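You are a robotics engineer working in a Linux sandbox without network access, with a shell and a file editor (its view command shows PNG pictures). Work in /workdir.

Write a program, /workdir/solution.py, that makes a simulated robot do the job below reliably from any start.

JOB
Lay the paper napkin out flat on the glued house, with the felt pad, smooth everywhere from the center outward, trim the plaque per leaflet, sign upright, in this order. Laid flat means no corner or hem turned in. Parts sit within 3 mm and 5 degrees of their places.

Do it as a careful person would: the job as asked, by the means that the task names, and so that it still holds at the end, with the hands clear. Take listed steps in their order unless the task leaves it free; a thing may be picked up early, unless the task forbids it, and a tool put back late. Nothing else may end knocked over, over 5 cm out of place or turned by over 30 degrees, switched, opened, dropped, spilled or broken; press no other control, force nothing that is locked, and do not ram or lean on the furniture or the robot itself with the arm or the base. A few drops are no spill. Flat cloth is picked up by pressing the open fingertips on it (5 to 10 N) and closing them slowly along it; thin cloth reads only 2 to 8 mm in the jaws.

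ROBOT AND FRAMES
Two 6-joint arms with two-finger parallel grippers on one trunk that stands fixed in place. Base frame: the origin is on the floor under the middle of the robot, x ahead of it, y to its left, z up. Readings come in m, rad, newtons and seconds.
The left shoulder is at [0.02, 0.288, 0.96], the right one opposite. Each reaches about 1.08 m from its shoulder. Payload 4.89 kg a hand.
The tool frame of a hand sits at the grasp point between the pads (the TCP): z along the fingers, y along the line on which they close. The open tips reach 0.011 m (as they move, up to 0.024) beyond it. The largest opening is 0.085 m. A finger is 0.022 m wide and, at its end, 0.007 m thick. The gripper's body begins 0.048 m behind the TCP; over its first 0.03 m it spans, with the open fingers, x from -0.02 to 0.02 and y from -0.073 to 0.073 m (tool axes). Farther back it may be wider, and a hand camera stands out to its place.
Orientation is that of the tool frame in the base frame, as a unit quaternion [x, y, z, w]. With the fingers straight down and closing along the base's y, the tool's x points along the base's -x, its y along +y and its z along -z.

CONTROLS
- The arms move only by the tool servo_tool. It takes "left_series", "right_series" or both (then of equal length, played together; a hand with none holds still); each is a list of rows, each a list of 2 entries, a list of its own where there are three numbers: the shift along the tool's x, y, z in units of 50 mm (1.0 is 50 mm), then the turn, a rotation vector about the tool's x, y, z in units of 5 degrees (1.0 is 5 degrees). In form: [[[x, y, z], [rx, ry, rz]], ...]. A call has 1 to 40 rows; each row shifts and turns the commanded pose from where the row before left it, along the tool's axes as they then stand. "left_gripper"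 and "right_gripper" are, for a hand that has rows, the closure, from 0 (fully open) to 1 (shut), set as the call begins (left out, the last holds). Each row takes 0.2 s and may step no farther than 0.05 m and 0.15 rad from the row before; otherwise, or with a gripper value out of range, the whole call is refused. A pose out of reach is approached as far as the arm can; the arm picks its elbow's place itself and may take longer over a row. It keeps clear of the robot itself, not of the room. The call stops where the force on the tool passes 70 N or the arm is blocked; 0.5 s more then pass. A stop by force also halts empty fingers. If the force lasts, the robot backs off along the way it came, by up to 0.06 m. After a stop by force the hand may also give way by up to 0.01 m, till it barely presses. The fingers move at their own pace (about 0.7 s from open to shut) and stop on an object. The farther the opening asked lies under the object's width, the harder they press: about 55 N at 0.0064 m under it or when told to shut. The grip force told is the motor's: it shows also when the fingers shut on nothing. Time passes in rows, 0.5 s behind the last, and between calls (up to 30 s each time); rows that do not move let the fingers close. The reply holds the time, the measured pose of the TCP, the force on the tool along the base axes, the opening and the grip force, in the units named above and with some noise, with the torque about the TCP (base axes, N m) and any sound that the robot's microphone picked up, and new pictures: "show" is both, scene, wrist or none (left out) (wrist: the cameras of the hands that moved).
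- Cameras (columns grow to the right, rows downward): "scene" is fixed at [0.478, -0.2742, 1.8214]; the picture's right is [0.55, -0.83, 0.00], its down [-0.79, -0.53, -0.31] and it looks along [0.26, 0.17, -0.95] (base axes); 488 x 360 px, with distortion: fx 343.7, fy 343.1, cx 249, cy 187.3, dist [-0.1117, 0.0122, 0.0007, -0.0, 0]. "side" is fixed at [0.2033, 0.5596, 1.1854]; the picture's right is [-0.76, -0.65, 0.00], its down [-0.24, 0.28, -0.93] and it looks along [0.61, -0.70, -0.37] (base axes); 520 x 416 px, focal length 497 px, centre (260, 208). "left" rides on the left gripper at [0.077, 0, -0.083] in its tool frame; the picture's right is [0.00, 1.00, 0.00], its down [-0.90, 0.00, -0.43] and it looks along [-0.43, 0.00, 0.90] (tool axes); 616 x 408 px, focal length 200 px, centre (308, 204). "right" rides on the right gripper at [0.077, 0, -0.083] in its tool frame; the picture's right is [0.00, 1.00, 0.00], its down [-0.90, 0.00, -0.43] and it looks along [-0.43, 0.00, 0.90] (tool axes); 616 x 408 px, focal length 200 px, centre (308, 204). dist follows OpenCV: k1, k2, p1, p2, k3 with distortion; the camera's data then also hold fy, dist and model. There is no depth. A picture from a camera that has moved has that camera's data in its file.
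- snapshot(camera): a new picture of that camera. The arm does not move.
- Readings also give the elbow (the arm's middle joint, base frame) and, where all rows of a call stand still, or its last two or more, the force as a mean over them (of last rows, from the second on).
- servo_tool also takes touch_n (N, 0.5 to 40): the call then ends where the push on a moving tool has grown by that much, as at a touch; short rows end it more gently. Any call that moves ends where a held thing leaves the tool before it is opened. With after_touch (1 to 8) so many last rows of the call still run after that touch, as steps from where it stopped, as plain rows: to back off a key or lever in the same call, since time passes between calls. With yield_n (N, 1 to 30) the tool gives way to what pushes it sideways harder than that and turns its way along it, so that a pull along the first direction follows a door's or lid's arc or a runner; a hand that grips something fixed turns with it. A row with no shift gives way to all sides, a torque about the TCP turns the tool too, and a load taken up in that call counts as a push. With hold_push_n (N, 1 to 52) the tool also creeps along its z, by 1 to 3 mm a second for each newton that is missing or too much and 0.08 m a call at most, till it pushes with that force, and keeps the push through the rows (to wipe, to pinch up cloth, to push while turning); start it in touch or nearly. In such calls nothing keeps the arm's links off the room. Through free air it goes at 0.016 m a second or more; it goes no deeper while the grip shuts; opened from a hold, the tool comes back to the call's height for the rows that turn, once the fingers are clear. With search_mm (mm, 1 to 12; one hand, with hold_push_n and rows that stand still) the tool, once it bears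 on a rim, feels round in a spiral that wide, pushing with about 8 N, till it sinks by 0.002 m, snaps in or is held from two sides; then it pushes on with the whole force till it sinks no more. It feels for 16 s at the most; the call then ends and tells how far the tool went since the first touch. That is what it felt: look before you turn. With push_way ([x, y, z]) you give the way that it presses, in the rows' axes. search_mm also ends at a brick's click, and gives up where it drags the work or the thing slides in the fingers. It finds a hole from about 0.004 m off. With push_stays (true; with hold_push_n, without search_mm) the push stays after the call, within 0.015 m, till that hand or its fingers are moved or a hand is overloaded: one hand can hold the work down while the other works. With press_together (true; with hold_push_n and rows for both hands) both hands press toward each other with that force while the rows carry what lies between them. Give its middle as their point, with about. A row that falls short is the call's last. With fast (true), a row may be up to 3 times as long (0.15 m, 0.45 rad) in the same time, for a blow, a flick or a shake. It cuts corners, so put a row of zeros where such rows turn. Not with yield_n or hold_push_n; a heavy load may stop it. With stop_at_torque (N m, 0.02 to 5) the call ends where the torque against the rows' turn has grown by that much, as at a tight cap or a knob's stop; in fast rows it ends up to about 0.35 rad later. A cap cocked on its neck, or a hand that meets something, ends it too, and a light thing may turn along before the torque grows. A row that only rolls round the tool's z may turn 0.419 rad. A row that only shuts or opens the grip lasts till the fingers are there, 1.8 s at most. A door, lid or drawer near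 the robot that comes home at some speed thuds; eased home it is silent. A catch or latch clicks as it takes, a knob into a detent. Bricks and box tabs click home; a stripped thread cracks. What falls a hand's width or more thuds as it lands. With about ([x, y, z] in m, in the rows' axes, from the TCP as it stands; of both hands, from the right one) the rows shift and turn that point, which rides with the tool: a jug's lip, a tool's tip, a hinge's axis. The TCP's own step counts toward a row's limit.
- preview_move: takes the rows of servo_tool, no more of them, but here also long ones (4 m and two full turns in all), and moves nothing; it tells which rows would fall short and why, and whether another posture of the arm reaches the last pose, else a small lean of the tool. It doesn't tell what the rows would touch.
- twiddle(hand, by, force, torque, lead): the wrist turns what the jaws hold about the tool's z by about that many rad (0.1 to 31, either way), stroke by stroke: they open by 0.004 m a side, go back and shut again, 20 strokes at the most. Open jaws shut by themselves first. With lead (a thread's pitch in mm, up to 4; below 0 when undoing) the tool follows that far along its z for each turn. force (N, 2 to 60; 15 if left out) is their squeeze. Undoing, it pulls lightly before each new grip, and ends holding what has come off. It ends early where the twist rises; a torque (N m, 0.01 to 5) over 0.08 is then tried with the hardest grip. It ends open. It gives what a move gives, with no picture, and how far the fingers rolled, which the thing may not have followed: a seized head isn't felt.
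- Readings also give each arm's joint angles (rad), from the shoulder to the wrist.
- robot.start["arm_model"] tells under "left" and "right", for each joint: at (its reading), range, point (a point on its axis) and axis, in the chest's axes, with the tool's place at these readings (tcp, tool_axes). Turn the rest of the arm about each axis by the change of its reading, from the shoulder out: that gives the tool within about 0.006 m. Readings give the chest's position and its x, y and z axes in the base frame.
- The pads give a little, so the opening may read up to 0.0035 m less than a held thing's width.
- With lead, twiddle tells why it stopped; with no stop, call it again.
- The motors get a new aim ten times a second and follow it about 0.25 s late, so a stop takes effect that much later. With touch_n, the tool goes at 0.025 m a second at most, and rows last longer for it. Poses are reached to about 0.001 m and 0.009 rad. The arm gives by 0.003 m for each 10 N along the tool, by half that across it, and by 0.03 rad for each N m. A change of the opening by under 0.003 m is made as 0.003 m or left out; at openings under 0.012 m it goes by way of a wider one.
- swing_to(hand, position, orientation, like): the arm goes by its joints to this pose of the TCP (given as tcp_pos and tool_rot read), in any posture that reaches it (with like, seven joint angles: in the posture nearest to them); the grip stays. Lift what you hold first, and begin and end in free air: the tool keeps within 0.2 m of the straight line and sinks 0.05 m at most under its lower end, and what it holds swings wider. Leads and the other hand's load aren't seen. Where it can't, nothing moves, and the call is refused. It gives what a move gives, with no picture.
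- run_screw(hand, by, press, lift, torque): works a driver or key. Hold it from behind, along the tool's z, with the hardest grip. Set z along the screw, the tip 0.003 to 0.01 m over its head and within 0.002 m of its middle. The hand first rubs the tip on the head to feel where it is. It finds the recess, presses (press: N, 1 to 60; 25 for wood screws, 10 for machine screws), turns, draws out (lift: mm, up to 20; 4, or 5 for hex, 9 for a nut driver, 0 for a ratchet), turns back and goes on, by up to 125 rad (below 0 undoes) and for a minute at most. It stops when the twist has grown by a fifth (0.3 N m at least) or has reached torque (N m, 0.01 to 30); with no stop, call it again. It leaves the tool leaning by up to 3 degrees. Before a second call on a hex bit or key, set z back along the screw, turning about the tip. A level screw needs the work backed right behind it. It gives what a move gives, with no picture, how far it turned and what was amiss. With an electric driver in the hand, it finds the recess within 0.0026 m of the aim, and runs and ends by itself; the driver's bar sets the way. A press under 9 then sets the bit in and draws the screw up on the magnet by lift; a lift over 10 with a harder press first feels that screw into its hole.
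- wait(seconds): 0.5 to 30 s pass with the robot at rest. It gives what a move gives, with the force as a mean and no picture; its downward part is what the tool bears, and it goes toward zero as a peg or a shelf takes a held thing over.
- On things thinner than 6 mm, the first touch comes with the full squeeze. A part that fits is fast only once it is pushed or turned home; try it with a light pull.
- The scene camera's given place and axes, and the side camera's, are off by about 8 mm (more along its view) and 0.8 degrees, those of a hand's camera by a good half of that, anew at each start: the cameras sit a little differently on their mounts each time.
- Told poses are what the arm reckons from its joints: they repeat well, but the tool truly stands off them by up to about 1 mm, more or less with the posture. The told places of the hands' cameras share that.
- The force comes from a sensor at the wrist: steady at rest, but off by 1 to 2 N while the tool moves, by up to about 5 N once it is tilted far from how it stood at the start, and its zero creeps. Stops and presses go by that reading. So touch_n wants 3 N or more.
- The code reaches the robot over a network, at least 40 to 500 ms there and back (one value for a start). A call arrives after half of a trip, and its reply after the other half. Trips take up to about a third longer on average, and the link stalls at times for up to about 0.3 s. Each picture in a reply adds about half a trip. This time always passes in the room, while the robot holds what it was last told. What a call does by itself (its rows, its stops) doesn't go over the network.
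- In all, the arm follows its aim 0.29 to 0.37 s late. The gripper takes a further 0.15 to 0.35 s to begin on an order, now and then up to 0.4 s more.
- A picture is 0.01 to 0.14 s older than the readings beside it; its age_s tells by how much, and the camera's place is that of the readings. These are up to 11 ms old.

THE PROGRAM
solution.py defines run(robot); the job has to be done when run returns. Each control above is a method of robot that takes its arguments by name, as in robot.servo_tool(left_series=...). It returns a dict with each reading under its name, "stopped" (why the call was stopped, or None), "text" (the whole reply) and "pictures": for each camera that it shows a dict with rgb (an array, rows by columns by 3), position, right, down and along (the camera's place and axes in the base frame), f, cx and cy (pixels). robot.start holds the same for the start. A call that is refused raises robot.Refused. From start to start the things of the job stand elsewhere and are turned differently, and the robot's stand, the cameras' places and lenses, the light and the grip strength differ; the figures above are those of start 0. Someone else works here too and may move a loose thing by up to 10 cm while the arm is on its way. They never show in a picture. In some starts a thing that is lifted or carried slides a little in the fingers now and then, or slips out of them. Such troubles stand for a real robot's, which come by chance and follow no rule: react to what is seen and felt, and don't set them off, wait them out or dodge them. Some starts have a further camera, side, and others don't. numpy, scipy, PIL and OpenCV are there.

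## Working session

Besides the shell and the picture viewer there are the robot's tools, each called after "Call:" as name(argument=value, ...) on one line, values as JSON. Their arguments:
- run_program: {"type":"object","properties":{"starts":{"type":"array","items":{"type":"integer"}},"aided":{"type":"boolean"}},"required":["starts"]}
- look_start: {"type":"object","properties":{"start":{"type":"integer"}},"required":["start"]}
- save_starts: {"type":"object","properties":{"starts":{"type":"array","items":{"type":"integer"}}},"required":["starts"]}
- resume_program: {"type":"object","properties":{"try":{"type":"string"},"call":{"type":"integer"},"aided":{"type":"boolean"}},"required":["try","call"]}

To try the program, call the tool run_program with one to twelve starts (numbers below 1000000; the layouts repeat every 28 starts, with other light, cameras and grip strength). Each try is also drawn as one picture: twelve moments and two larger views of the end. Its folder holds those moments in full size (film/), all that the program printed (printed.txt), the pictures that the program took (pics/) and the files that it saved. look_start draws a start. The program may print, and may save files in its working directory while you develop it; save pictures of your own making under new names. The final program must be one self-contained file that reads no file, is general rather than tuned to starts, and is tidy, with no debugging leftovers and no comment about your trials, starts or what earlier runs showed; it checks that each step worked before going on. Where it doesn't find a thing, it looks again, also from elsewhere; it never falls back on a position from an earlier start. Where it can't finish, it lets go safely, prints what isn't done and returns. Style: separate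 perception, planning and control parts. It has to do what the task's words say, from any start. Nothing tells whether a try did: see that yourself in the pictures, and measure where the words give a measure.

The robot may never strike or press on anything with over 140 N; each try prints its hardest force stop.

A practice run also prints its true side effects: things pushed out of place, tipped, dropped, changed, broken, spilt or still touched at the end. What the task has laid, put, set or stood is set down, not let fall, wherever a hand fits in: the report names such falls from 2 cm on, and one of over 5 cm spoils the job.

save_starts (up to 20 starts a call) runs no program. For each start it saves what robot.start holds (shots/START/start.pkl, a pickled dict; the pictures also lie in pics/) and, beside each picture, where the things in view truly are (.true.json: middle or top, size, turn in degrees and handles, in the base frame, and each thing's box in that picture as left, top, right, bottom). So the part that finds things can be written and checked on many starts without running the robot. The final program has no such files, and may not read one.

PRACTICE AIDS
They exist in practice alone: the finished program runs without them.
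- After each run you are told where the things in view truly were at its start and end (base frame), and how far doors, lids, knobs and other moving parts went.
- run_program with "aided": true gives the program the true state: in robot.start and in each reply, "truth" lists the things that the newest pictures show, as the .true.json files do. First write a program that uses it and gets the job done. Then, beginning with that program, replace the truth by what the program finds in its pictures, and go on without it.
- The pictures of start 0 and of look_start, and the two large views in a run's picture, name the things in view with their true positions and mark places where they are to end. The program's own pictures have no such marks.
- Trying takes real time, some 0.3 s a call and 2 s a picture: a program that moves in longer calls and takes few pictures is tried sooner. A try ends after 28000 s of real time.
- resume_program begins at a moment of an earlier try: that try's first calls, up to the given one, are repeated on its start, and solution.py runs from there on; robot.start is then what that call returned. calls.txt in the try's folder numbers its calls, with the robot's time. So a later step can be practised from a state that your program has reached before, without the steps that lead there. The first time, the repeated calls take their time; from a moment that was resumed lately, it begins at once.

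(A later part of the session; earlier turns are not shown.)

```bash
cd /workdir; cat src/c_see.py
```

```text
# ======================================================================================
# Perception
# ======================================================================================

@dataclass(eq=False)
class Eye:
    """What is learnt about one hand's camera: how it truly sits, and the tint it gives the table."""
    mount: np.ndarray
    error: np.ndarray = field(default_factory=lambda: np.eye(4))
    wood: np.ndarray = None


@dataclass(frozen=True)
class Area:
    """A rectangle in a plane, cut into square cells; rows run along y."""
    low: tuple
    high: tuple
    cell: float

    @classmethod
    def around(cls, centre, reach, cell):
        return cls(tuple(centre[:2] - reach), tuple(centre[:2] + reach), cell)

    @property
    def points(self):
        x, y = (np.arange(low, high + 1e-9, self.cell) for low, high in zip(self.low, self.high))
        return np.stack(np.meshgrid(x, y), axis=-1)

    def index(self, points):
        return (np.asarray(points)[..., :2] - self.low) / self.cell


WORKTOP = Area((0.54, -0.72), (1.10, 0.56), 2 * MM)


def ramp(value, zero, one):
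    return np.clip((value - zero) / (one - zero), 0, 1)


def likeness_of(colour, warm, yellow, light):
    """How much a tint (log red/green, log green/blue, log green, over the table's) is a colour."""
    grey = ramp(yellow, -0.14, -0.28) * ramp(warm, -0.50, -0.36)
    recipes = {
        "red": lambda: ramp(warm, 0.18, 0.48),
        "green": lambda: ramp(warm, -0.22, -0.44) * ramp(yellow, -0.30, -0.20),
        "teal": lambda: ramp(warm, -0.22, -0.46) * ramp(yellow, -0.08, -0.20) * ramp(yellow, -0.6, -0.45),
        "gold": lambda: ramp(yellow, 0.10, 0.34),
        "blue": lambda: ramp(yellow, -0.22, -0.44) * ramp(warm, 0.1, -0.1) * ramp(warm - yellow, -0.1, 0.1),
        "dark": lambda: np.maximum(grey * ramp(light, -0.25, -0.55), ramp(light, -1.15, -1.55))
        * ramp(abs(warm + 0.16), 0.34, 0.22),
        "cream": lambda: ramp(yellow, -0.12, -0.24) * ramp(warm, -0.42, -0.30) * ramp(light, -0.8, -0.45),
        "white": lambda: grey * ramp(warm, 0.02, -0.08) * ramp(light, -0.8, -0.45),
        "checked": lambda: grey * ramp(warm, 0.1, 0.0) * ramp(yellow, -0.6, -0.48),
        "board": lambda: ramp(yellow + warm + 0.3 * light, -0.02, -0.32),
        "table": lambda: ramp(abs(yellow - 0.02), 0.20, 0.12) * ramp(abs(warm), 0.13, 0.08)
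        * ramp(light - cv2.medianBlur(np.uint8(50 * light + 150), 31) / 50 + 3, -0.45, -0.30),
    }
    return recipes[colour]().astype(np.float32)


def camera_pose(picture):
    axes = np.column_stack([picture["right"], picture["down"], picture["along"]])
    return pose_of(picture["position"], Rotation.from_matrix(axes).as_matrix())


def sample(image, pixels):
    """The image's values at pixel coordinates, given as an array of rows of them."""
    return cv2.remap(image, (pixels - 0.5).astype(np.float32), None, cv2.INTER_LINEAR)


def fill(image, corners, value=1):
    cv2.fillPoly(image, [np.round(np.clip(corners, -4e3, 4e3) * 16).astype(np.int32)], value, shift=4)


class View:
    """One picture of a hand's camera."""

    def __init__(self, picture, eye, opening):
        self.eye, self.opening = eye, opening
        self.rgb = picture["rgb"].astype(np.float32)
        self.told = camera_pose(picture)
        self.focal, self.centre = picture["f"], np.array([picture["cx"], picture["cy"]])
        logs = np.log(cv2.GaussianBlur(self.rgb, (0, 0), 0.7) + 8)
        self.tint = np.dstack([logs[..., 0] - logs[..., 1], logs[..., 1] - logs[..., 2], logs[..., 1]])
        self._likeness = {}

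    @property
    def pose(self):
        return self.told @ self.eye.error

    @property
    def tool(self):
        return self.told @ inverse(self.eye.mount)

    def project(self, points):
        seen = transform(inverse(self.pose), points)
        return seen[..., :2] / np.maximum(seen[..., 2:], 1e-3) * self.focal + self.centre

    def clear(self, margin=3, blockers=()):
        """Where the picture isn't hidden by the hand or by any (shape, pose) of the blockers."""
        hand = np.zeros(self.rgb.shape[:2], np.uint8)
        hand[[0, -1]] = hand[:, [0, -1]] = 1
        for shape, pose in blockers:
            hand |= silhouette(shape, pose, self)
        for box in hand_boxes(self.opening)[:-2]:
            corners = box_corners(box)
            corners[:, 2] = np.maximum(corners[:, 2], -0.1)
            pixels = self.project(transform(self.tool, corners)).astype(np.float32)
            fill(hand, cv2.convexHull(pixels)[:, 0] - 0.5)
        return 1 - cv2.dilate(hand, np.ones((2 * margin + 1,) * 2, np.uint8))

    def likeness(self, colour):
        if colour not in self._likeness:
            warm, yellow = np.moveaxis(self.tint[..., :2] - self.eye.wood, 2, 0)
            wood = (abs(warm) < 0.1) & (abs(yellow) < 0.15)
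            light = self.tint[..., 2] - np.percentile(self.tint[wood, 2] if wood.any() else 5.0, 80)
            self._likeness[colour] = likeness_of(colour, warm, yellow, light)
        return self._likeness[colour]

    def pixels_of(self, area, plane):
        """Where the cells of an area in the xy plane of a pose lie in the picture."""
        points = area.points
        return self.project(transform(plane, np.dstack([points, np.zeros(points.shape[:2])])))


def table_tint(views):
    """The commonest tint on the worktop, which is that of the table's wood."""
    area = replace(WORKTOP, cell=5 * MM)
    tints = []
    for view in views:
        pixels = view.pixels_of(area, upright(z=TABLE))
        tints.append(sample(view.tint, pixels)[sample(view.clear(12), pixels) > 0][:, :2])
    tints = np.vstack(tints)
    tints = tints[tints.sum(1) > np.percentile(tints.sum(1), 40)]
    middle = np.median(tints, axis=0)
    return np.median(tints[np.linalg.norm(tints - middle, axis=1) < 0.1], axis=0)


def draw_prism(image, pixels):
    """Fills the picture of a prism, given by its bottom corners and then its top corners."""
    bottom, top = np.split(pixels, 2)
    for face in (bottom, top, *np.stack([bottom, top, np.roll(top, 1, 0), np.roll(bottom, 1, 0)], 1)):
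        fill(image, face)


def silhouette(shape, pose, view):
    mask = np.zeros(view.rgb.shape[:2], np.uint8)
    draw_prism(mask, view.project(transform(pose, shape.corners)) - 0.5)
    return mask


def contour(shape, pose, view, clear):
    """Points on the visible rim of a shape, with their pixels and the outward normals there."""
    eye = transform(inverse(pose), view.pose[:3, 3])
    here, ahead = shape.outline, np.roll(shape.outline, -1, axis=0)
    outward = unit(ahead - here) @ [[0, -1], [1, 0]]
    facing = ((eye[:2] - here) * outward).sum(1) > 0
    edges = []
    for a, b, normal, faces, last in zip(here, ahead, outward, facing, np.roll(facing, 1)):
        if faces != (eye[2] > shape.height):
            edges.append(([*a, shape.height], [*b, shape.height], [*-normal, -1]))
        if faces != (eye[2] < shape.base):
            edges.append(([*a, shape.base], [*b, shape.base], [*-normal, 1]))
        if faces != last:
            edges.append(([*a, shape.base], [*a, shape.height], [*unit(b - a), 0]))
    points, along, inward = [], [], []
    for a, b, inside in np.array(edges):
        length = np.linalg.norm(b - a)
        count = int(length * view.focal / np.linalg.norm((a + b) / 2 - eye) / 2.5) + 1
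        points.append(a + (np.arange(count)[:, None] + 0.5) / count * (b - a))
        along.append(np.tile((b - a) / length, (count, 1)))
        inward.append(np.tile(inside, (count, 1)))
    points, along, inward = (np.vstack(part) for part in (points, along, inward))
    pixels, ahead, within = (view.project(transform(pose, points + 0.1 * MM * step))
                             for step in (0, along, inward))
    normals = unit(ahead - pixels + 1e-9) @ [[0, -1], [1, 0]]
    normals *= -np.sign(((within - pixels) * normals).sum(1, keepdims=True))
    beside = np.stack([pixels, pixels + 2.5 * normals], axis=1)
    shown = sample(clear, beside).all(1) & (sample(silhouette(shape, pose, view), beside)[:, 1] == 0)
    return points[shown], pixels[shown], normals[shown]


def find_edges(view, colour, pixels, normals, search):
    """How far along each normal the colour ends, and how plainly. A short search is a fine one."""
    step, side = 0.25, 10
    offsets = np.arange(-search - side * step, search + side * step + 0.01, step)
    line = pixels[:, None] + offsets[:, None] * normals[:, None]
    like = sample(view.likeness(colour), line)
    contrast = ndimage.correlate1d(like, np.r_[np.ones(side), 0, -np.ones(side)] / side, axis=1)
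    if search > 2:
        plain = contrast * (1 - 0.4 * abs(offsets) / search)
    else:
        tones = sample(view.rgb, line)
        across = unit(tones[:, 4:side + 2].mean(1) - tones[:, -side - 2:-4].mean(1) + 1e-6)
        plain = -ndimage.gaussian_filter1d((tones * across[:, None]).sum(2), 2.0, axis=1, order=1)
    best = plain[:, side:-side].argmax(1) + side
    before, peak, after = (plain[np.arange(len(best)), best + k] for k in (-1, 0, 1))
    between = np.clip(0.5 * (before - after) / np.minimum(before - 2 * peak + after, -1e-6), -1, 1)
    return offsets[best] + step * between, ramp(contrast[np.arange(len(best)), best], 0.1, 0.4)


@dataclass
class Fit:
    pose: np.ndarray
    support: float  # the share of the visible rim that lies on an edge of the right colour
    length: float   # the visible rim, in points


# How far a thing may well be from where it is thought to be: three shifts, three turns in radians.
ON_TABLE = np.array([20 * MM, 20 * MM, 0, 0, 0, 0.5])
LEVEL = np.array([3 * MM, 3 * MM, 0.2 * MM, 0.002, 0.002, 0.05])
SLID = np.array([6 * MM, 1 * MM, 6 * MM, 0.01, 0.2, 0.04])


def fit_pose(bodies, pose, views, spread=ON_TABLE, searches=(8, 4, 2, 2), axes=np.eye(3),
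             calibrate=False, blockers=()):
    """Moves a rigid group of (shape, place in the group) till its rims lie on the pictures' edges.

    `spread` is how far it may well be off, in shifts along and turns (radians) about `axes`.
    With `calibrate`, the views are of one camera, and the way it sits is corrected too.
    `blockers` are (shape, pose) of things in front of the group.
    """
    spread = np.r_[spread, np.repeat([8 * MM, 0.015], 3) * calibrate, 0.4]
    total = np.zeros(13)
    for search in searches:
        matches, rim = [], 0
        for view in views:
            clear = view.clear(3, blockers)
            for shape, place in bodies:
                points, pixels, normals = contour(shape, pose @ place, view, clear)
                if len(points):
                    offsets, weights = find_edges(view, shape.colour, pixels, normals, search)
                    edges = pixels + offsets[:, None] * normals
                    matches.append((view, transform(place, points), edges, normals, weights))
                    rim += len(points)
        if rim < 8:
            return Fit(pose, 0.0, rim)
        weights = np.concatenate([match[-1] for match in matches])
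        for _ in range(4):
            misses, slopes = (np.concatenate(part) for part in
                              zip(*(edge_misses(pose, axes, *match[:-1]) for match in matches)))
            misses -= total[12]
            trust = weights / (1 + (misses / (0.3 * search)) ** 2)
            slopes = slopes * spread
            normal = slopes.T @ (slopes * trust[:, None]) + np.eye(13)
            pull = slopes.T @ (trust * misses) + total / np.maximum(spread, 1e-12)
            step = -np.linalg.solve(normal, pull) * spread
            total += step
            pose = pose_of(pose[:3, 3] + axes @ step[:3], turned(axes @ step[3:6]) @ pose[:3, :3])
            if calibrate:
                views[0].eye.error = nudged(views[0].eye.error, step[6:12])
    return Fit(pose, np.mean(weights * ramp(abs(misses), 1.3, 0.7)), rim)


def edge_misses(pose, axes, view, points, edges, normals):
    """By how many pixels the points miss their edges, and how that changes with the unknowns."""
    arms = points @ pose[:3, :3].T
    seen = transform(inverse(view.pose), arms + pose[:3, 3])
    flat = seen[:, :2] / seen[:, 2:]
    misses = ((flat * view.focal + view.centre - edges) * normals).sum(1)
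    in_camera = np.column_stack([normals, -(normals * flat).sum(1)]) * view.focal / seen[:, 2:]
    in_base = in_camera @ view.pose[:3, :3].T
    return misses, np.column_stack([in_base @ axes, np.cross(arms, in_base) @ axes, -in_camera,
                                    -np.cross(seen, in_camera), -np.ones(len(seen))])


def colour_map(colour, views, area, z):
    """The likeness to a colour on a level plane, from the views that look down on it best."""
    total = weight = 1e-9
    for view in views:
        pixels = view.pixels_of(area, upright(z=z))
        aside = np.linalg.norm(area.points - view.pose[:2, 3], axis=2) / (view.pose[2, 3] - z)
        share = sample(view.clear(), pixels) / (1 + aside ** 2) ** 5
        total, weight = total + share * sample(view.likeness(colour), pixels), weight + share
    return (total / weight * (weight > 1e-8)).astype(np.float32)


def covered(shape, pose, area, margin):
    """The cells of an area that lie under a thing or within a margin of it."""
    mask = np.zeros(area.points.shape[:2], np.uint8)
    draw_prism(mask, area.index(transform(pose, shape.corners)))
    return cv2.distanceTransform(1 - mask, cv2.DIST_L2, 3) * area.cell <= margin


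def stencil(shape, pose, cell):
    """Weights that answer to a shape's footprint and to its lack just round it."""
    corners = transform(pose, shape.corners)[:, :2] / cell
    half = int(abs(corners).max()) + 7
    inside = np.zeros((2 * half + 1,) * 2, np.uint8)
    draw_prism(inside, corners + half)
    gap = cv2.distanceTransform(1 - inside, cv2.DIST_L2, 3) * cell
    border = (gap > 2 * MM) & (gap < 10 * MM)
    return (inside / inside.sum() - border / border.sum()).astype(np.float32)


def sightings(shape, views, area, floor=TABLE, rest=np.eye(4), count=3, avoid=()):
    """The likeliest poses of a shape that lies in a given way on a floor, the best first.

    `avoid` holds the (shape, pose) of other things, which it is not to be mistaken for.
    """
    heights = transform(rest, shape.corners)[:, 2]
    evidence = colour_map(shape.colour, views, area, floor + (heights.min() + heights.max()) / 2)
    yaws = np.arange(0, 360 / (shape.symmetry if tilt_of(rest) < 1 else 1), 8.0)
    answers = np.array([cv2.filter2D(evidence, -1, stencil(shape, upright(yaw=yaw) @ rest, area.cell),
                                     borderType=cv2.BORDER_CONSTANT) for yaw in yaws])
    best, points, found = answers.max(0), area.points, []
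    for other, pose in avoid:
        best[covered(other, pose, area, 3 * MM)] = 0
    for _ in range(count):
        row, column = np.unravel_index(best.argmax(), best.shape)
        if best[row, column] < 0.25:
            break
        window = np.s_[max(row - 8, 0):row + 9, max(column - 8, 0):column + 9]
        by_yaw = answers[(slice(None), *window)].reshape(len(yaws), -1)
        peaks = by_yaw.max(1)
        peaks[peaks < ndimage.maximum_filter1d(peaks, 5, mode="wrap")] = 0
        starts = [upright(*points[window].reshape(-1, 2)[by_yaw[k].argmax()], floor, yaws[k])
                  for k in np.argsort(-peaks)[:4] if peaks[k] > 0.7 * peaks.max()]
        near = nearest_views(views, starts[0])
        fits = [fit_pose([(shape, rest)], start, near) for start in starts]
        fit = max(fits, key=lambda fit: fit.support)
        fit = Fit(fit.pose @ rest, fit.support * ramp(peaks.max(), -0.6, 1), fit.length)
        if all(distance(fit.pose, other.pose) > 15 * MM for other in found):
            found.append(fit)
        best[covered(shape, starts[0] @ rest, area, 10 * MM)] = 0
    return sorted(found, key=lambda fit: -fit.support)


def find_things(views, plaque):
    """The likeliest pose of each loose thing that shows in the views, as (shape, pose)."""
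    found = []
    for shape in (NAPKIN, PAD, CHIMNEY, STAR, DISC, SLAT, TREE, SIGN):
        count = max(sum(shape is part for part, _ in PLACES), 1)
        fits = sightings(shape, views, WORKTOP, count=count + 2, avoid=[(BOARD, plaque), *found])
        found += [(shape, fit.pose) for fit in fits[:count]]
    return found


def fit_held(shape, guess, view):
    """The pose of a thing in the fingers. It is taken to sit level unless it has plainly slid."""
    body, searches = [(shape, np.eye(4))], (12, 6, 3, 2, 2)
    level = fit_pose(body, guess, [view], LEVEL, searches, guess[:3, :3])
    slid = fit_pose(body, guess, [view], SLID, (20, 12, *searches), view.tool[:3, :3])
    note("held", shape.name, "%.2f %.2f" % (level.support, slid.support), brief(inverse(guess) @ level.pose), brief(inverse(guess) @ slid.pose))
    fit = slid if slid.support > level.support + 0.08 and shape is not PAD else level
    return replace(fit, pose=read_marking(DISC, fit.pose, view)) if shape is DISC else fit


def nearest_views(views, pose, count=2):
    def remoteness(view):
        shown = sample(view.clear(10), view.project(pose[None, None, :3, 3]))[0, 0]
        return distance(view.pose, pose) + (not shown)
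    return sorted(views, key=remoteness)[:count]


def top_face(shape, pose, view, area):
    """The green channel of a part's top, laid out in the part's own axes."""
    return sample(view.rgb[..., 1], view.pixels_of(area, pose @ upright(z=shape.height)))


def read_marking(shape, pose, view):
    """The pose turned so that the lettering or the snowflake stands upright in it."""
    if shape is SIGN:
        area = Area((-40 * MM, -10 * MM), (40 * MM, 10 * MM), 0.5 * MM)
        letters = np.zeros(area.points.shape[:2], np.float32)
        cv2.polylines(letters, [np.int32(area.index(stroke)) for stroke in LETTERS], False, 1, 3)
        letters = cv2.GaussianBlur(letters, (0, 0), 2)
        face = top_face(shape, pose, view, area)
        ink = cv2.GaussianBlur(face, (0, 0), 10) - face
        return pose @ upright(yaw=180 * ((ink * letters).sum() < (ink[::-1, ::-1] * letters).sum()))
    if shape is DISC:
        area = Area.around(np.zeros(2), 17 * MM, 0.5 * MM)
        spots = area.points @ [1, 1j]
        ring = (abs(spots) > 12 * MM) & (abs(spots) < 16.5 * MM)
        light = top_face(shape, pose, view, area)[ring]
        arms = ((light - light.mean()) * unit_powers(spots[ring] / 1j, 6)).sum()
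        return pose @ upright(yaw=np.degrees(np.angle(arms)) / 6)
    return pose


def unit_powers(numbers, power):
    return (numbers / abs(numbers)) ** power


class Print:
    """The napkin's pattern as it showed on the table, by which it is found again on the house."""
    AREA = Area((-54 * MM, -84 * MM), (54 * MM, 84 * MM), 1 * MM)
    SEARCH = Area((-76 * MM, -106 * MM), (76 * MM, 106 * MM), 1 * MM)

    def __init__(self, view, pose):
        self.pattern = self.tones(view, pose, self.AREA)
        points = self.AREA.points
        self.depth = -outline_distance(GABLE, points.reshape(-1, 2)).reshape(points.shape[:2])

    @staticmethod
    def tones(view, pose, area):
        face = sample(view.rgb[..., 1], view.pixels_of(area, pose @ upright(z=NAPKIN.height)))
        return cv2.GaussianBlur(np.log(face + 30), (0, 0), 1.5)

    def match(self, view, guess):
        scores = cv2.matchTemplate(self.tones(view, guess, self.SEARCH), self.pattern, cv2.TM_CCOEFF_NORMED,
                                   mask=np.float32(self.depth > 2 * MM))
        scores = cv2.resize(np.nan_to_num(scores, posinf=0), None, fx=3, fy=3, interpolation=cv2.INTER_CUBIC)
        row, column = np.array(np.unravel_index(scores.argmax(), scores.shape)) - len(scores) // 2
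        return Fit(guess @ upright(column * MM / 3, row * MM / 3), float(scores.max()), 0)

    def find(self, view, guess):
        """Where the napkin lies near a pose; the support tells how well its pattern shows."""
        for yaws in (np.arange(-24, 25, 3), np.arange(-2, 2.1, 0.25)):
            fit = max((self.match(view, guess @ upright(yaw=yaw)) for yaw in yaws), key=lambda fit: fit.support)
            guess = fit.pose
        return fit

    def flaw(self, view, pose):
        """How much the worst patch of the napkin differs from its pattern; a fold gives about 1."""
        inside = self.depth > 5 * MM
        seen, known = ((tones - tones[inside].mean()) / tones[inside].std()
                       for tones in (self.tones(view, pose, self.AREA), self.pattern))
        span = np.ones((9, 9), np.uint8)
        beyond = np.maximum(seen - cv2.dilate(known, span), cv2.erode(known, span) - seen)
        return ndimage.uniform_filter(np.maximum(beyond, 0) * inside, 9).max() / np.ptp(known[inside])


def survey_clutter(views, known, plaque):
    """Points on top of whatever stands about besides the known things, and points of bare table.

    What hides the table from most views stands on it: if slim it is taken to be tall, if broad to
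    be low, and behind the plaque it is the leaflet, which leans back. A cabinet adjoins the table's
    near right corner.
    """
    area = Area((0.48, -0.85), (1.20, 0.65), 5 * MM)
    levels = np.array([0, 10, 20]) * MM
    shown, bare = np.zeros((2, len(levels), *area.points.shape[:2]))
    for view in views:
        clear = view.clear(6, known)
        wood = cv2.erode(view.likeness("table"), np.ones((3, 3), np.uint8)) * clear
        for level, z in enumerate(levels):
            pixels = view.pixels_of(area, upright(z=TABLE + z))
            shown[level] += sample(clear, pixels) > 0
            bare[level] += sample(wood, pixels) > 0.5
    x, y = np.moveaxis(area.points, 2, 0)
    front = x[0, first_rise(bare[0], shown[0], abs(y) < 0.45, axis=0)]
    end = y[first_rise(bare[0], shown[0], (x > front) & (x < 1.0), axis=1), 0]
    top = (x > front + 0.012) & (y > end + 0.012)
    hidden = (shown > 4 * bare) & top
    solid = hidden.all(0) & ndimage.binary_opening(hidden[0], np.ones((2, 2)))
    for shape, pose in known:
        solid &= ~covered(shape, pose, area, 22 * MM)
    broad = ndimage.binary_dilation(ndimage.binary_opening(solid, np.ones((7, 7))), iterations=4)
    heights = ndimage.binary_dilation(solid, iterations=2) * np.where(broad, 35 * MM, 70 * MM)
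    behind = (x > plaque[0, 3] + 0.13) & (abs(y - plaque[1, 3]) < 0.36)
    leaflet = np.logical_or.accumulate(ndimage.binary_opening(solid & behind, np.ones((5, 3))), 1)
    heights[behind] = 1.5 * area.cell * np.cumsum(leaflet, axis=1)[behind]
    heights[(x < front + 0.03) & (y < end - 0.01)] = 0.175
    standing = (heights > 0) & (heights < 0.25)
    inland = (x > front + 0.06) & (y > end + 0.06) & (heights == 0)
    return at_height(area.points[standing], TABLE + heights[standing]), area.points[inland]


def first_rise(bare, shown, within, axis):
    """The first column or row of a map at which the table's top begins."""
    share = (bare * within).sum(axis) / np.maximum((shown * within).sum(axis), 40)
    return np.argmax(ndimage.minimum_filter1d(share, 3) > 0.7 * np.percentile(share, 85)) - 1
```

```bash
cd /workdir; cat src/d_kin.py src/e_plan.py
```

```text
# ======================================================================================
# Planning
# ======================================================================================

class Kinematics:
    """One arm in closed form: a waist, two long links in a plane, and a three-joint wrist."""

    def __init__(self, model, chest):
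        points = np.array(model["point"]) + chest
        axes = np.array(model["axis"])
        tool = pose_of(np.array(model["tcp"]) + chest, np.array(model["tool_axes"]).T)
        self.shoulder = np.array([*points[0, :2], points[1, 2]])
        self.links = [np.linalg.norm(np.cross(points[j] - points[i], axes[1]))
                      for i, j in ((1, 3), (3, 4))]
        self.sideways = (points[6] - self.shoulder) @ axes[1]
        self.wrist_link = abs((points[6] - points[5]) @ axes[5])
        self.tool_length = (tool[:3, 3] - points[5]) @ tool[:3, 2]
        self.roll_limit = np.degrees(model["range"][6][1])

    def _wrist(self, position, pointing):
        """The wrist's centre, the axis of the long links' joints, and the axis between them."""
        centre = position - self.tool_length * pointing
        x, y = centre[:2] - self.shoulder[:2]
        waist = np.arctan2(y, x) - np.arcsin(np.clip(self.sideways / np.hypot(x, y), -1, 1))
        hinge = np.array([-np.sin(waist), np.cos(waist), 0.0])
        return centre, hinge, unit(np.cross(pointing, hinge))

    def joints(self, pose):
        """The centres of the three wrist joints, from the tool inward."""
        centre, hinge, ahead = self._wrist(pose[:3, 3], pose[:3, 2])
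        middle = centre - self.wrist_link * ahead
        return np.array([centre, middle, middle - self.sideways * hinge])

    def spare_reach(self, pose):
        return sum(self.links) - np.linalg.norm(self.joints(pose)[2] - self.shoulder)

    def roll(self, pose):
        """The last joint's angle from the middle of its range."""
        ahead = self._wrist(pose[:3, 3], pose[:3, 2])[2]
        return np.degrees(np.arctan2(ahead @ pose[:3, 1], -ahead @ pose[:3, 0]))

    def reaches(self, pose, spare=12 * MM):
        return self.spare_reach(pose) > spare and abs(self.roll(pose)) < self.roll_limit - 5

    def between(self, start, end, share):
        """A pose on the straight way from start to end that keeps the last joint in its range."""
        position = start[:3, 3] + share * (end[:3, 3] - start[:3, 3])
        pointing = unit(start[:3, 2] + share * (end[:3, 2] - start[:3, 2]))
        roll = self.roll(start) + share * (self.roll(end) - self.roll(start))
        ahead = self._wrist(position, pointing)[2]
        x = -turned(np.radians(roll) * pointing) @ ahead
        return pose_of(position, np.column_stack([x, np.cross(pointing, x), pointing]))


@dataclass(eq=False)
class Thing:
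    """A loose thing and where it was last seen."""
    shape: Shape
    pose: np.ndarray


@dataclass
class Bench:
    """What is known to be on the table."""
    plaque: dict          # its pose, as each hand has measured it
    loose: list
    clutter: np.ndarray   # points on top of other things
    inland: np.ndarray    # points of the table well away from its edges and from those things
    fitted: list = field(default_factory=list)

    @property
    def assembly(self):
        """The plaque and what has been put on it, as (shape, place on the plaque)."""
        return [(BOARD, np.eye(4)), (HOUSE, np.eye(4)), *self.fitted]

    def move_plaque(self, motion):
        self.plaque = {side: motion @ pose for side, pose in self.plaque.items()}

    def solids(self, side="left", but=None):
        """The plaque's pieces and then the loose things, as (shape, pose)."""
        return ([(shape, self.plaque[side] @ place) for shape, place in self.assembly]
                + [(thing.shape, thing.pose) for thing in self.loose if thing is not but])

    def tops(self, side="left", but=None):
        return np.vstack([transform(pose, shape.top) for shape, pose in self.solids(side, but)])

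    def floor_at(self, point):
        """The height of the table, the board or the house, whichever is uppermost at a point."""
        spot = transform(inverse(self.plaque["left"]), [point])[:, :2]
        return TABLE + max(shape.height * (outline_distance(shape.outline, spot)[0] < 0)
                           for shape in (BOARD, HOUSE))


LEANS = (0, -8, 8, -16, 16, -24, 24, -32, -40)
HOVER = 40 * MM
SPREAD = 68 * MM  # of the fingers that hold the napkin down
GATHER = 19 * MM  # the width of napkin that a pinch gathers
TWIST = 4         # by which the napkin turns as it is gathered
HANG = 160 * MM   # the height at which it hangs free
DRAG = polygon((-114, 120), (-114, 105), (-29, 18), (-4, 8))  # the pinch's way: along, above
PARKED = {"left": pose_of((0.48, 0.50, 1.10), hand_down(0)),
          "right": pose_of((0.48, -0.44, 1.10), hand_down(0))}


def gaps(boxes, pose, points, within=30 * MM):
    """How far the points that are near lie outside boxes given in the axes of a pose."""
    local = transform(inverse(pose), points)
    low, high = boxes[:, 0].min(0) - within, boxes[:, 1].max(0) + within
    local = local[((local > low) & (local < high)).all(1)]
    outside = np.maximum(boxes[:, None, 0] - local, local - boxes[:, None, 1])
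    apart = np.linalg.norm(np.maximum(outside, 0), axis=2) + np.minimum(outside.max(2), 0)
    return np.append(apart.min(0), within)


def on_fingertips(spot, yaw, lean, opening):
    """The pose of a hand whose fingertips stand on a spot, on their lower edge if it leans."""
    axes = hand_down(yaw, lean)
    return pose_of(spot - axes @ [11 * MM * np.sign(lean), 0, tip_reach(opening)], axes)


def camera_at(position, yaw, lean):
    """The pose of a hand that puts its camera in a position."""
    axes = hand_down(yaw, lean)
    return pose_of(np.array(position) - axes @ CAMERA, axes)


@dataclass(eq=False)
class Grasp:
    """A hand's hold on a thing."""
    side: str
    thing: Thing
    grip: Grip
    tool: np.ndarray   # the tool's pose in the thing's axes
    opening: float     # of the fingers as they come and go
    lean: float = 0.0
    cost: float = 0.0

    @property
    def light(self):
        """An upright hand holds the pad loosely and bears on its felt rim, so that it lies flat."""
        return self.thing.shape is PAD and self.lean == 0


@dataclass
class Aim:
    """Somewhere to bring a thing: all the poses that it is to take there, the first foremost."""
    poses: list
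    hands: tuple = HANDS
    cost: float = 0.0
    light: bool = False  # whether only a light grasp will do


def aims_at(shape, *poses, **options):
    return [Aim([pose @ turn for pose in poses], **options) for turn in shape.turns]


def grasps_of(thing, side):
    """The ways in which a hand may hold a thing. Upright ones, and those that see well, cost least."""
    shape = thing.shape
    flips = (0, 180) if shape.symmetry % 2 else (0,)
    for grip, flip, lean, turn in itertools.product(GRIPS[shape], flips, LEANS, shape.turns):
        width = grip.width * MM
        tool = on_fingertips(grip.tips * MM * UP, grip.yaw + flip, lean, width)
        middle = transform(tool, (tip_reach(width) - 8 * MM) * UP)
        tool = turn @ shifted(tool, (np.array([grip.x, grip.y, 0]) * MM - middle) * (1 - UP))
        cost = grip.cost + (lean / 20) ** 2 + (lean > 0) * lean / 25 + abs(lean) / 40
        for play, extra in ((20 * MM, 0.0), (11 * MM, 0.5)):
            yield Grasp(side, thing, grip, tool, min(width + play, 84 * MM), lean, cost + extra)


class Planner:
    """Chooses grasps, stopovers and routes that are in reach and keep the hands clear."""

    def __init__(self, bench, kinematics):
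        self.bench, self.kinematics = bench, kinematics

    def strain(self, grasp, poses, tops):
        """The cost of holding the thing in these poses, and of coming straight down to the first."""
        arm, boxes = self.kinematics[grasp.side], hand_boxes(grasp.opening)
        tools = [pose @ grasp.tool for pose in poses]
        spare = 1 * MM if grasp.light else 9 * MM
        if not all(arm.reaches(tool, spare) for tool in (*tools, raised(tools[0], HOVER))):
            return np.inf
        if np.linalg.norm(tools[0][:2, 3] - PARKED[other_hand(grasp.side)][:2, 3]) < 0.22:
            return np.inf
        crowding = 0.0
        tops = tops[tops[:, 2] > poses[0][2, 3] + (grasp.grip.tips - 1.5) * MM]
        for height in (0, 12 * MM, 25 * MM):
            known, other = (gaps(boxes, raised(tools[0], height), points)
                            for points in (tops, self.bench.clutter))
            if known.min() < 1.5 * MM:
                return np.inf
            crowding = max(crowding, (ramp(known, 8 * MM, 0) ** 2).sum() / 12
                           + (ramp(other, 12 * MM, 0) ** 2).sum() / 4)
        return crowding + ramp(abs(arm.roll(tools[0])), 150, 170)

    def best_aim(self, grasp, aims, tops=None):
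        """The cost and the aim that suit a grasp best."""
        tops = self.bench.tops(grasp.side, grasp.thing) if tops is None else tops
        options = [(aim.cost + self.strain(grasp, aim.poses, tops), aim) for aim in aims
                   if grasp.side in aim.hands and (grasp.light or not aim.light)]
        return min(options, key=lambda option: option[0], default=(np.inf, None))

    def transfer(self, thing, aims, limit=np.inf):
        """The cost of the cheapest way to an aim in one grasp, and that grasp if there is one."""
        best = (limit, None)
        for side in HANDS if aims else ():
            tops = self.bench.tops(side, thing)
            for grasp in sorted(grasps_of(thing, side), key=lambda grasp: grasp.cost):
                if grasp.cost >= best[0]:
                    break
                cost = grasp.cost + self.strain(grasp, [thing.pose], tops)
                if cost < best[0]:
                    cost += self.best_aim(grasp, aims, tops)[0]
                if cost < best[0]:
                    best = (cost, grasp)
        return best

    def free_spots(self, thing, count=3):
        """Roomy spots on the table that are near to both arms."""
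        spots = self.bench.inland[::7]
        taken = cKDTree(np.vstack([self.bench.tops(but=thing), self.bench.clutter])[:, :2])
        room = taken.query(spots)[0] - thing.shape.radius
        remoteness = np.max([np.linalg.norm(spots - arm.shoulder[:2], axis=1)
                             for arm in self.kinematics.values()], axis=0)
        costs = (3 * ramp(room, 35 * MM, 0) + 9 * (room < 8 * MM)
                 + 10 * np.maximum(remoteness - 0.85, 0))
        for _ in range(count):
            spot = spots[costs.argmin()]
            yield spot
            costs[np.linalg.norm(spots - spot, axis=1) < 0.1] = np.inf

    def stopovers(self, thing, aims):
        """Aims on the table from which the thing can be brought on to one of the given aims."""
        found, stood = [], thing.pose
        turns = 1 if thing.shape is PAD else thing.shape.symmetry
        for spot in list(self.free_spots(thing)):
            for yaw in np.arange(0, 360 / turns, 45):
                thing.pose = upright(*spot, TABLE, yaw)
                cost, grasp = self.transfer(thing, aims, limit=12.0)
                if grasp:
                    found += aims_at(thing.shape, thing.pose, cost=cost)[:turns]
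        thing.pose = stood
        return found

    def route(self, side, start, goal, opening, grasp=None):
        """Poses that lead up, across and down, no higher than is needed to keep clear."""
        arm = self.kinematics[side]
        points = np.vstack([self.bench.tops(side, grasp and grasp.thing), self.bench.clutter])
        bodies = [(hand_boxes(opening), np.eye(4))]
        if grasp:
            corners = grasp.thing.shape.corners
            load = np.array([[corners.min(0) * (1 - UP), corners.max(0) + 0.1 * UP]])
            bodies.append((load, inverse(grasp.tool)))
        count = int(distance(start, goal) / 0.012 + abs(arm.roll(goal) - arm.roll(start)) / 8) + 2
        best = (-np.inf, [goal])
        for height in min(start[2, 3], goal[2, 3]) + np.arange(0, 0.2, 0.015):
            up, over = (raised(end, max(height - end[2, 3], 0)) for end in (start, goal))
            if min(arm.spare_reach(up), arm.spare_reach(over)) < -4 * MM:
                break
            gap = min(gaps(boxes, arm.between(up, over, share) @ place, points).min()
                      for share in np.linspace(0, 1, count) for boxes, place in bodies)
            if gap > best[0] + 1 * MM:
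                best = (gap, [up, over, goal])
            if gap > 12 * MM:
                break
        return best[1]

    def viewpoint(self, side, target, height, yaw=0.0, lean=0.0):
        """A pose in reach, leaning about as asked, from which the hand's camera looks on a point."""
        for change in sorted(range(-40, 45, 5), key=abs):
            ahead = turned(np.radians(yaw) * UP)[:, 0] * np.tan(np.radians(lean + change + 8))
            pose = camera_at(target + height * (UP - ahead), yaw, lean + change)
            if self.kinematics[side].reaches(pose):
                return pose
        return None

    def way_in(self, shape, place):
        """A small shift on the plaque that keeps a part off its neighbours while it is lowered."""
        rims = np.vstack([transform(pose, other.top) for other, pose in self.bench.assembly[1:]])
        rims = transform(inverse(place), rims)[:, :2]
        rims = rims[outline_distance(shape.outline, rims) < 12 * MM]

        def room(shift):
            apart = outline_distance(shape.outline, rims - shift @ place[:2, :2])
            return np.append(apart, 7 * MM).min() - 0.2 * np.linalg.norm(shift)
        return upright(*max(Area.around(np.zeros(2), 4 * MM, 2 * MM).points.reshape(-1, 2), key=room))

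    def plaque_shift(self):
        """The least shift of the plaque that lets upright hands smooth all of the house, or None."""
        plan = Smoothing(self.bench, self.kinematics)
        shifts = Area((-0.12, -0.06), (0, 0.06), 3 * MM).points.reshape(-1, 2)
        lengths, spare = np.linalg.norm(shifts, axis=1), np.inf
        for side, arm in self.kinematics.items():
            for spot in (plan.CENTRE, *plan.strokes(side)):
                out = (plan.pad_at(side, spot)[:3, 3] - arm.shoulder)[:2]
                nearer = np.linalg.norm(out) - np.linalg.norm(out + shifts, axis=1)
                spare = np.minimum(spare, plan.spare_reach(side, spot) + nearer)
        if spare[lengths.argmin()] > 2 * MM:
            return None
        others = np.vstack([self.bench.clutter, *(transform(thing.pose, thing.shape.top)
                                                  for thing in self.bench.loose)])
        rim = transform(self.bench.plaque["left"], BOARD.top)[:, :2]
        room = cKDTree(others[:, :2]).query(rim + shifts[:, None], distance_upper_bound=0.03)[0].min(1)
        costs = (lengths + 20 * np.maximum(4.5 * MM - spare, 0) + 0.4 * np.maximum(22 * MM - room, 0)
                 + 5 * np.maximum(6 * MM - room, 0))
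        return np.append(shifts[costs.argmin()], 0)

    def pull(self, shift):
        """A hand, and its pose where its shut fingers meet the far side of the house for a shift."""
        away, boxes = -unit(shift), hand_boxes(0)
        for lean, side in itertools.product(range(0, 44, 4), HANDS):
            plaque = self.bench.plaque[side]
            house = transform(plaque, HOUSE.top)
            pose = on_fingertips(plaque[:3, 3] + (BOARD_TOP + PEG_HEIGHT + 3 * MM) * UP,
                                 heading(away), lean, 0)
            while gaps(boxes, pose, house).min() < 0:
                pose = shifted(pose, away * MM)
            if self.kinematics[side].reaches(shifted(pose, 12 * MM * away + HOVER * UP), 4 * MM):
                return side, pose
        raise Trouble("the plaque is out of reach")

    def pinch(self, napkin):
        """The grasp for the napkin, and the poses of the hand that draw it onto the house."""
        tips, options = tip_reach(GATHER) * UP, []
        for side, skew, lean in itertools.product(HANDS, (0, -8, 8, 180), range(-24, 25, 2)):
            tool = upright(0, PINCH.y * MM) @ pose_of(tips, hand_down(PINCH.yaw + skew))
            axes = hand_down(PINCH.yaw + skew - TWIST, lean)
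            hand = pose_of(11 * MM * abs(axes[2, 0]) * UP - axes @ tips, axes)
            way = [self.bench.plaque[side] @ upright(0, PINCH.y * MM + y, HOUSE_TOP + z) @ hand
                   for y, z in DRAG]
            arm = self.kinematics[side]
            if (arm.reaches(napkin.pose @ tool, 6 * MM) and arm.reaches(way[-1], 6 * MM)
                    and arm.reaches(way[0], -np.inf)):
                cost = abs(lean) + (side == "right") + 20 * bool(skew)
                options.append((Grasp(side, napkin, PINCH, tool, GATHER, cost=cost), way))
        if not options:
            raise Trouble("the napkin or the house is out of reach")
        grasp, way = min(options, key=lambda option: option[0].cost)
        lifted = raised(napkin.pose @ grasp.tool, TABLE + HANG - napkin.pose[2, 3])
        return grasp, [self.within_reach(grasp.side, pose, tips) for pose in (lifted, *way)]

    def within_reach(self, side, pose, pivot):
        """The pose, leaning away from the shoulder about a point of the tool as far as need be."""
        arm, pivot = self.kinematics[side], transform(pose, pivot)
        for lean in range(40):
            swing = leaning(pivot - arm.shoulder, lean)
            leant = pose_of(pivot - swing @ pivot, swing) @ pose
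            if arm.spare_reach(leant) > 6 * MM:
                break
        return leant


class Smoothing:
    """Where the pad goes on the house. Each hand rubs the half on its side while the other holds."""
    CENTRE = np.array([0, -12]) * MM
    RIM = mirrored((43, -71), (43, 18), (0, 66))  # as far as the middle of the pad goes

    def __init__(self, bench, kinematics):
        self.bench, self.kinematics = bench, kinematics
        self.yaw = 90 * round(-yaw_of(bench.plaque["left"]) / 90)

    def toward(self, side):
        """The direction on the house that points to the side of a hand."""
        return upright(yaw=self.yaw)[:2, 1] * (1 if side == "left" else -1)

    def pad_at(self, side, spot):
        return self.bench.plaque[side] @ upright(*spot, HOUSE_TOP + NAPKIN.height, self.yaw)

    def spare_reach(self, side, spot):
        grip = GRIPS[PAD][0]
        tool = on_fingertips(grip.tips * MM * UP, grip.yaw, 0, grip.width * MM)
        return self.kinematics[side].spare_reach(raised(self.pad_at(side, spot) @ tool, 25 * MM))

    def dabs(self, side):
        """Spots in reach at and round the centre where the napkin is patted down, innermost first."""
        ring = 0.5 * (along_outline(self.RIM, 50 * MM) - self.CENTRE)
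        spots = self.CENTRE + sorted([0 * ring[0], *ring], key=np.linalg.norm)
        return [spot for spot in spots if self.spare_reach(side, spot) > 2 * MM]

    def strokes(self, side):
        """The ends of a hand's strokes from the centre, those straight away from the holder first."""
        outward, ends = self.toward(side), []
        for end in along_outline(self.RIM, 30 * MM):
            aside = (end - self.CENTRE) @ outward
            nearer = self.spare_reach(side, end) > self.spare_reach(other_hand(side), end)
            if aside > 10 * MM or (aside >= -10 * MM and nearer):
                ends.append(end + max(6 * MM - aside, 0) * outward)
        return sorted(ends, key=lambda end: -unit(end - self.CENTRE) @ outward)

    def aims(self, side, spots=()):
        poses = [self.pad_at(side, spot) for spot in (self.CENTRE, *spots)]
        return aims_at(PAD, *poses, hands=(side,), light=True)

    def holding(self, side):
        """The pose of a hand that lies low on its own side, its spread fingertips on the napkin."""
        outward = self.toward(side)
        spot = np.array([0, -20 * MM]) + outward * (43 * MM if abs(outward[0]) > 0.5 else 46 * MM)
        return self.bench.plaque[side] @ on_fingertips(np.append(spot, HOUSE_TOP), heading(outward),
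                                                       -62, SPREAD)
```

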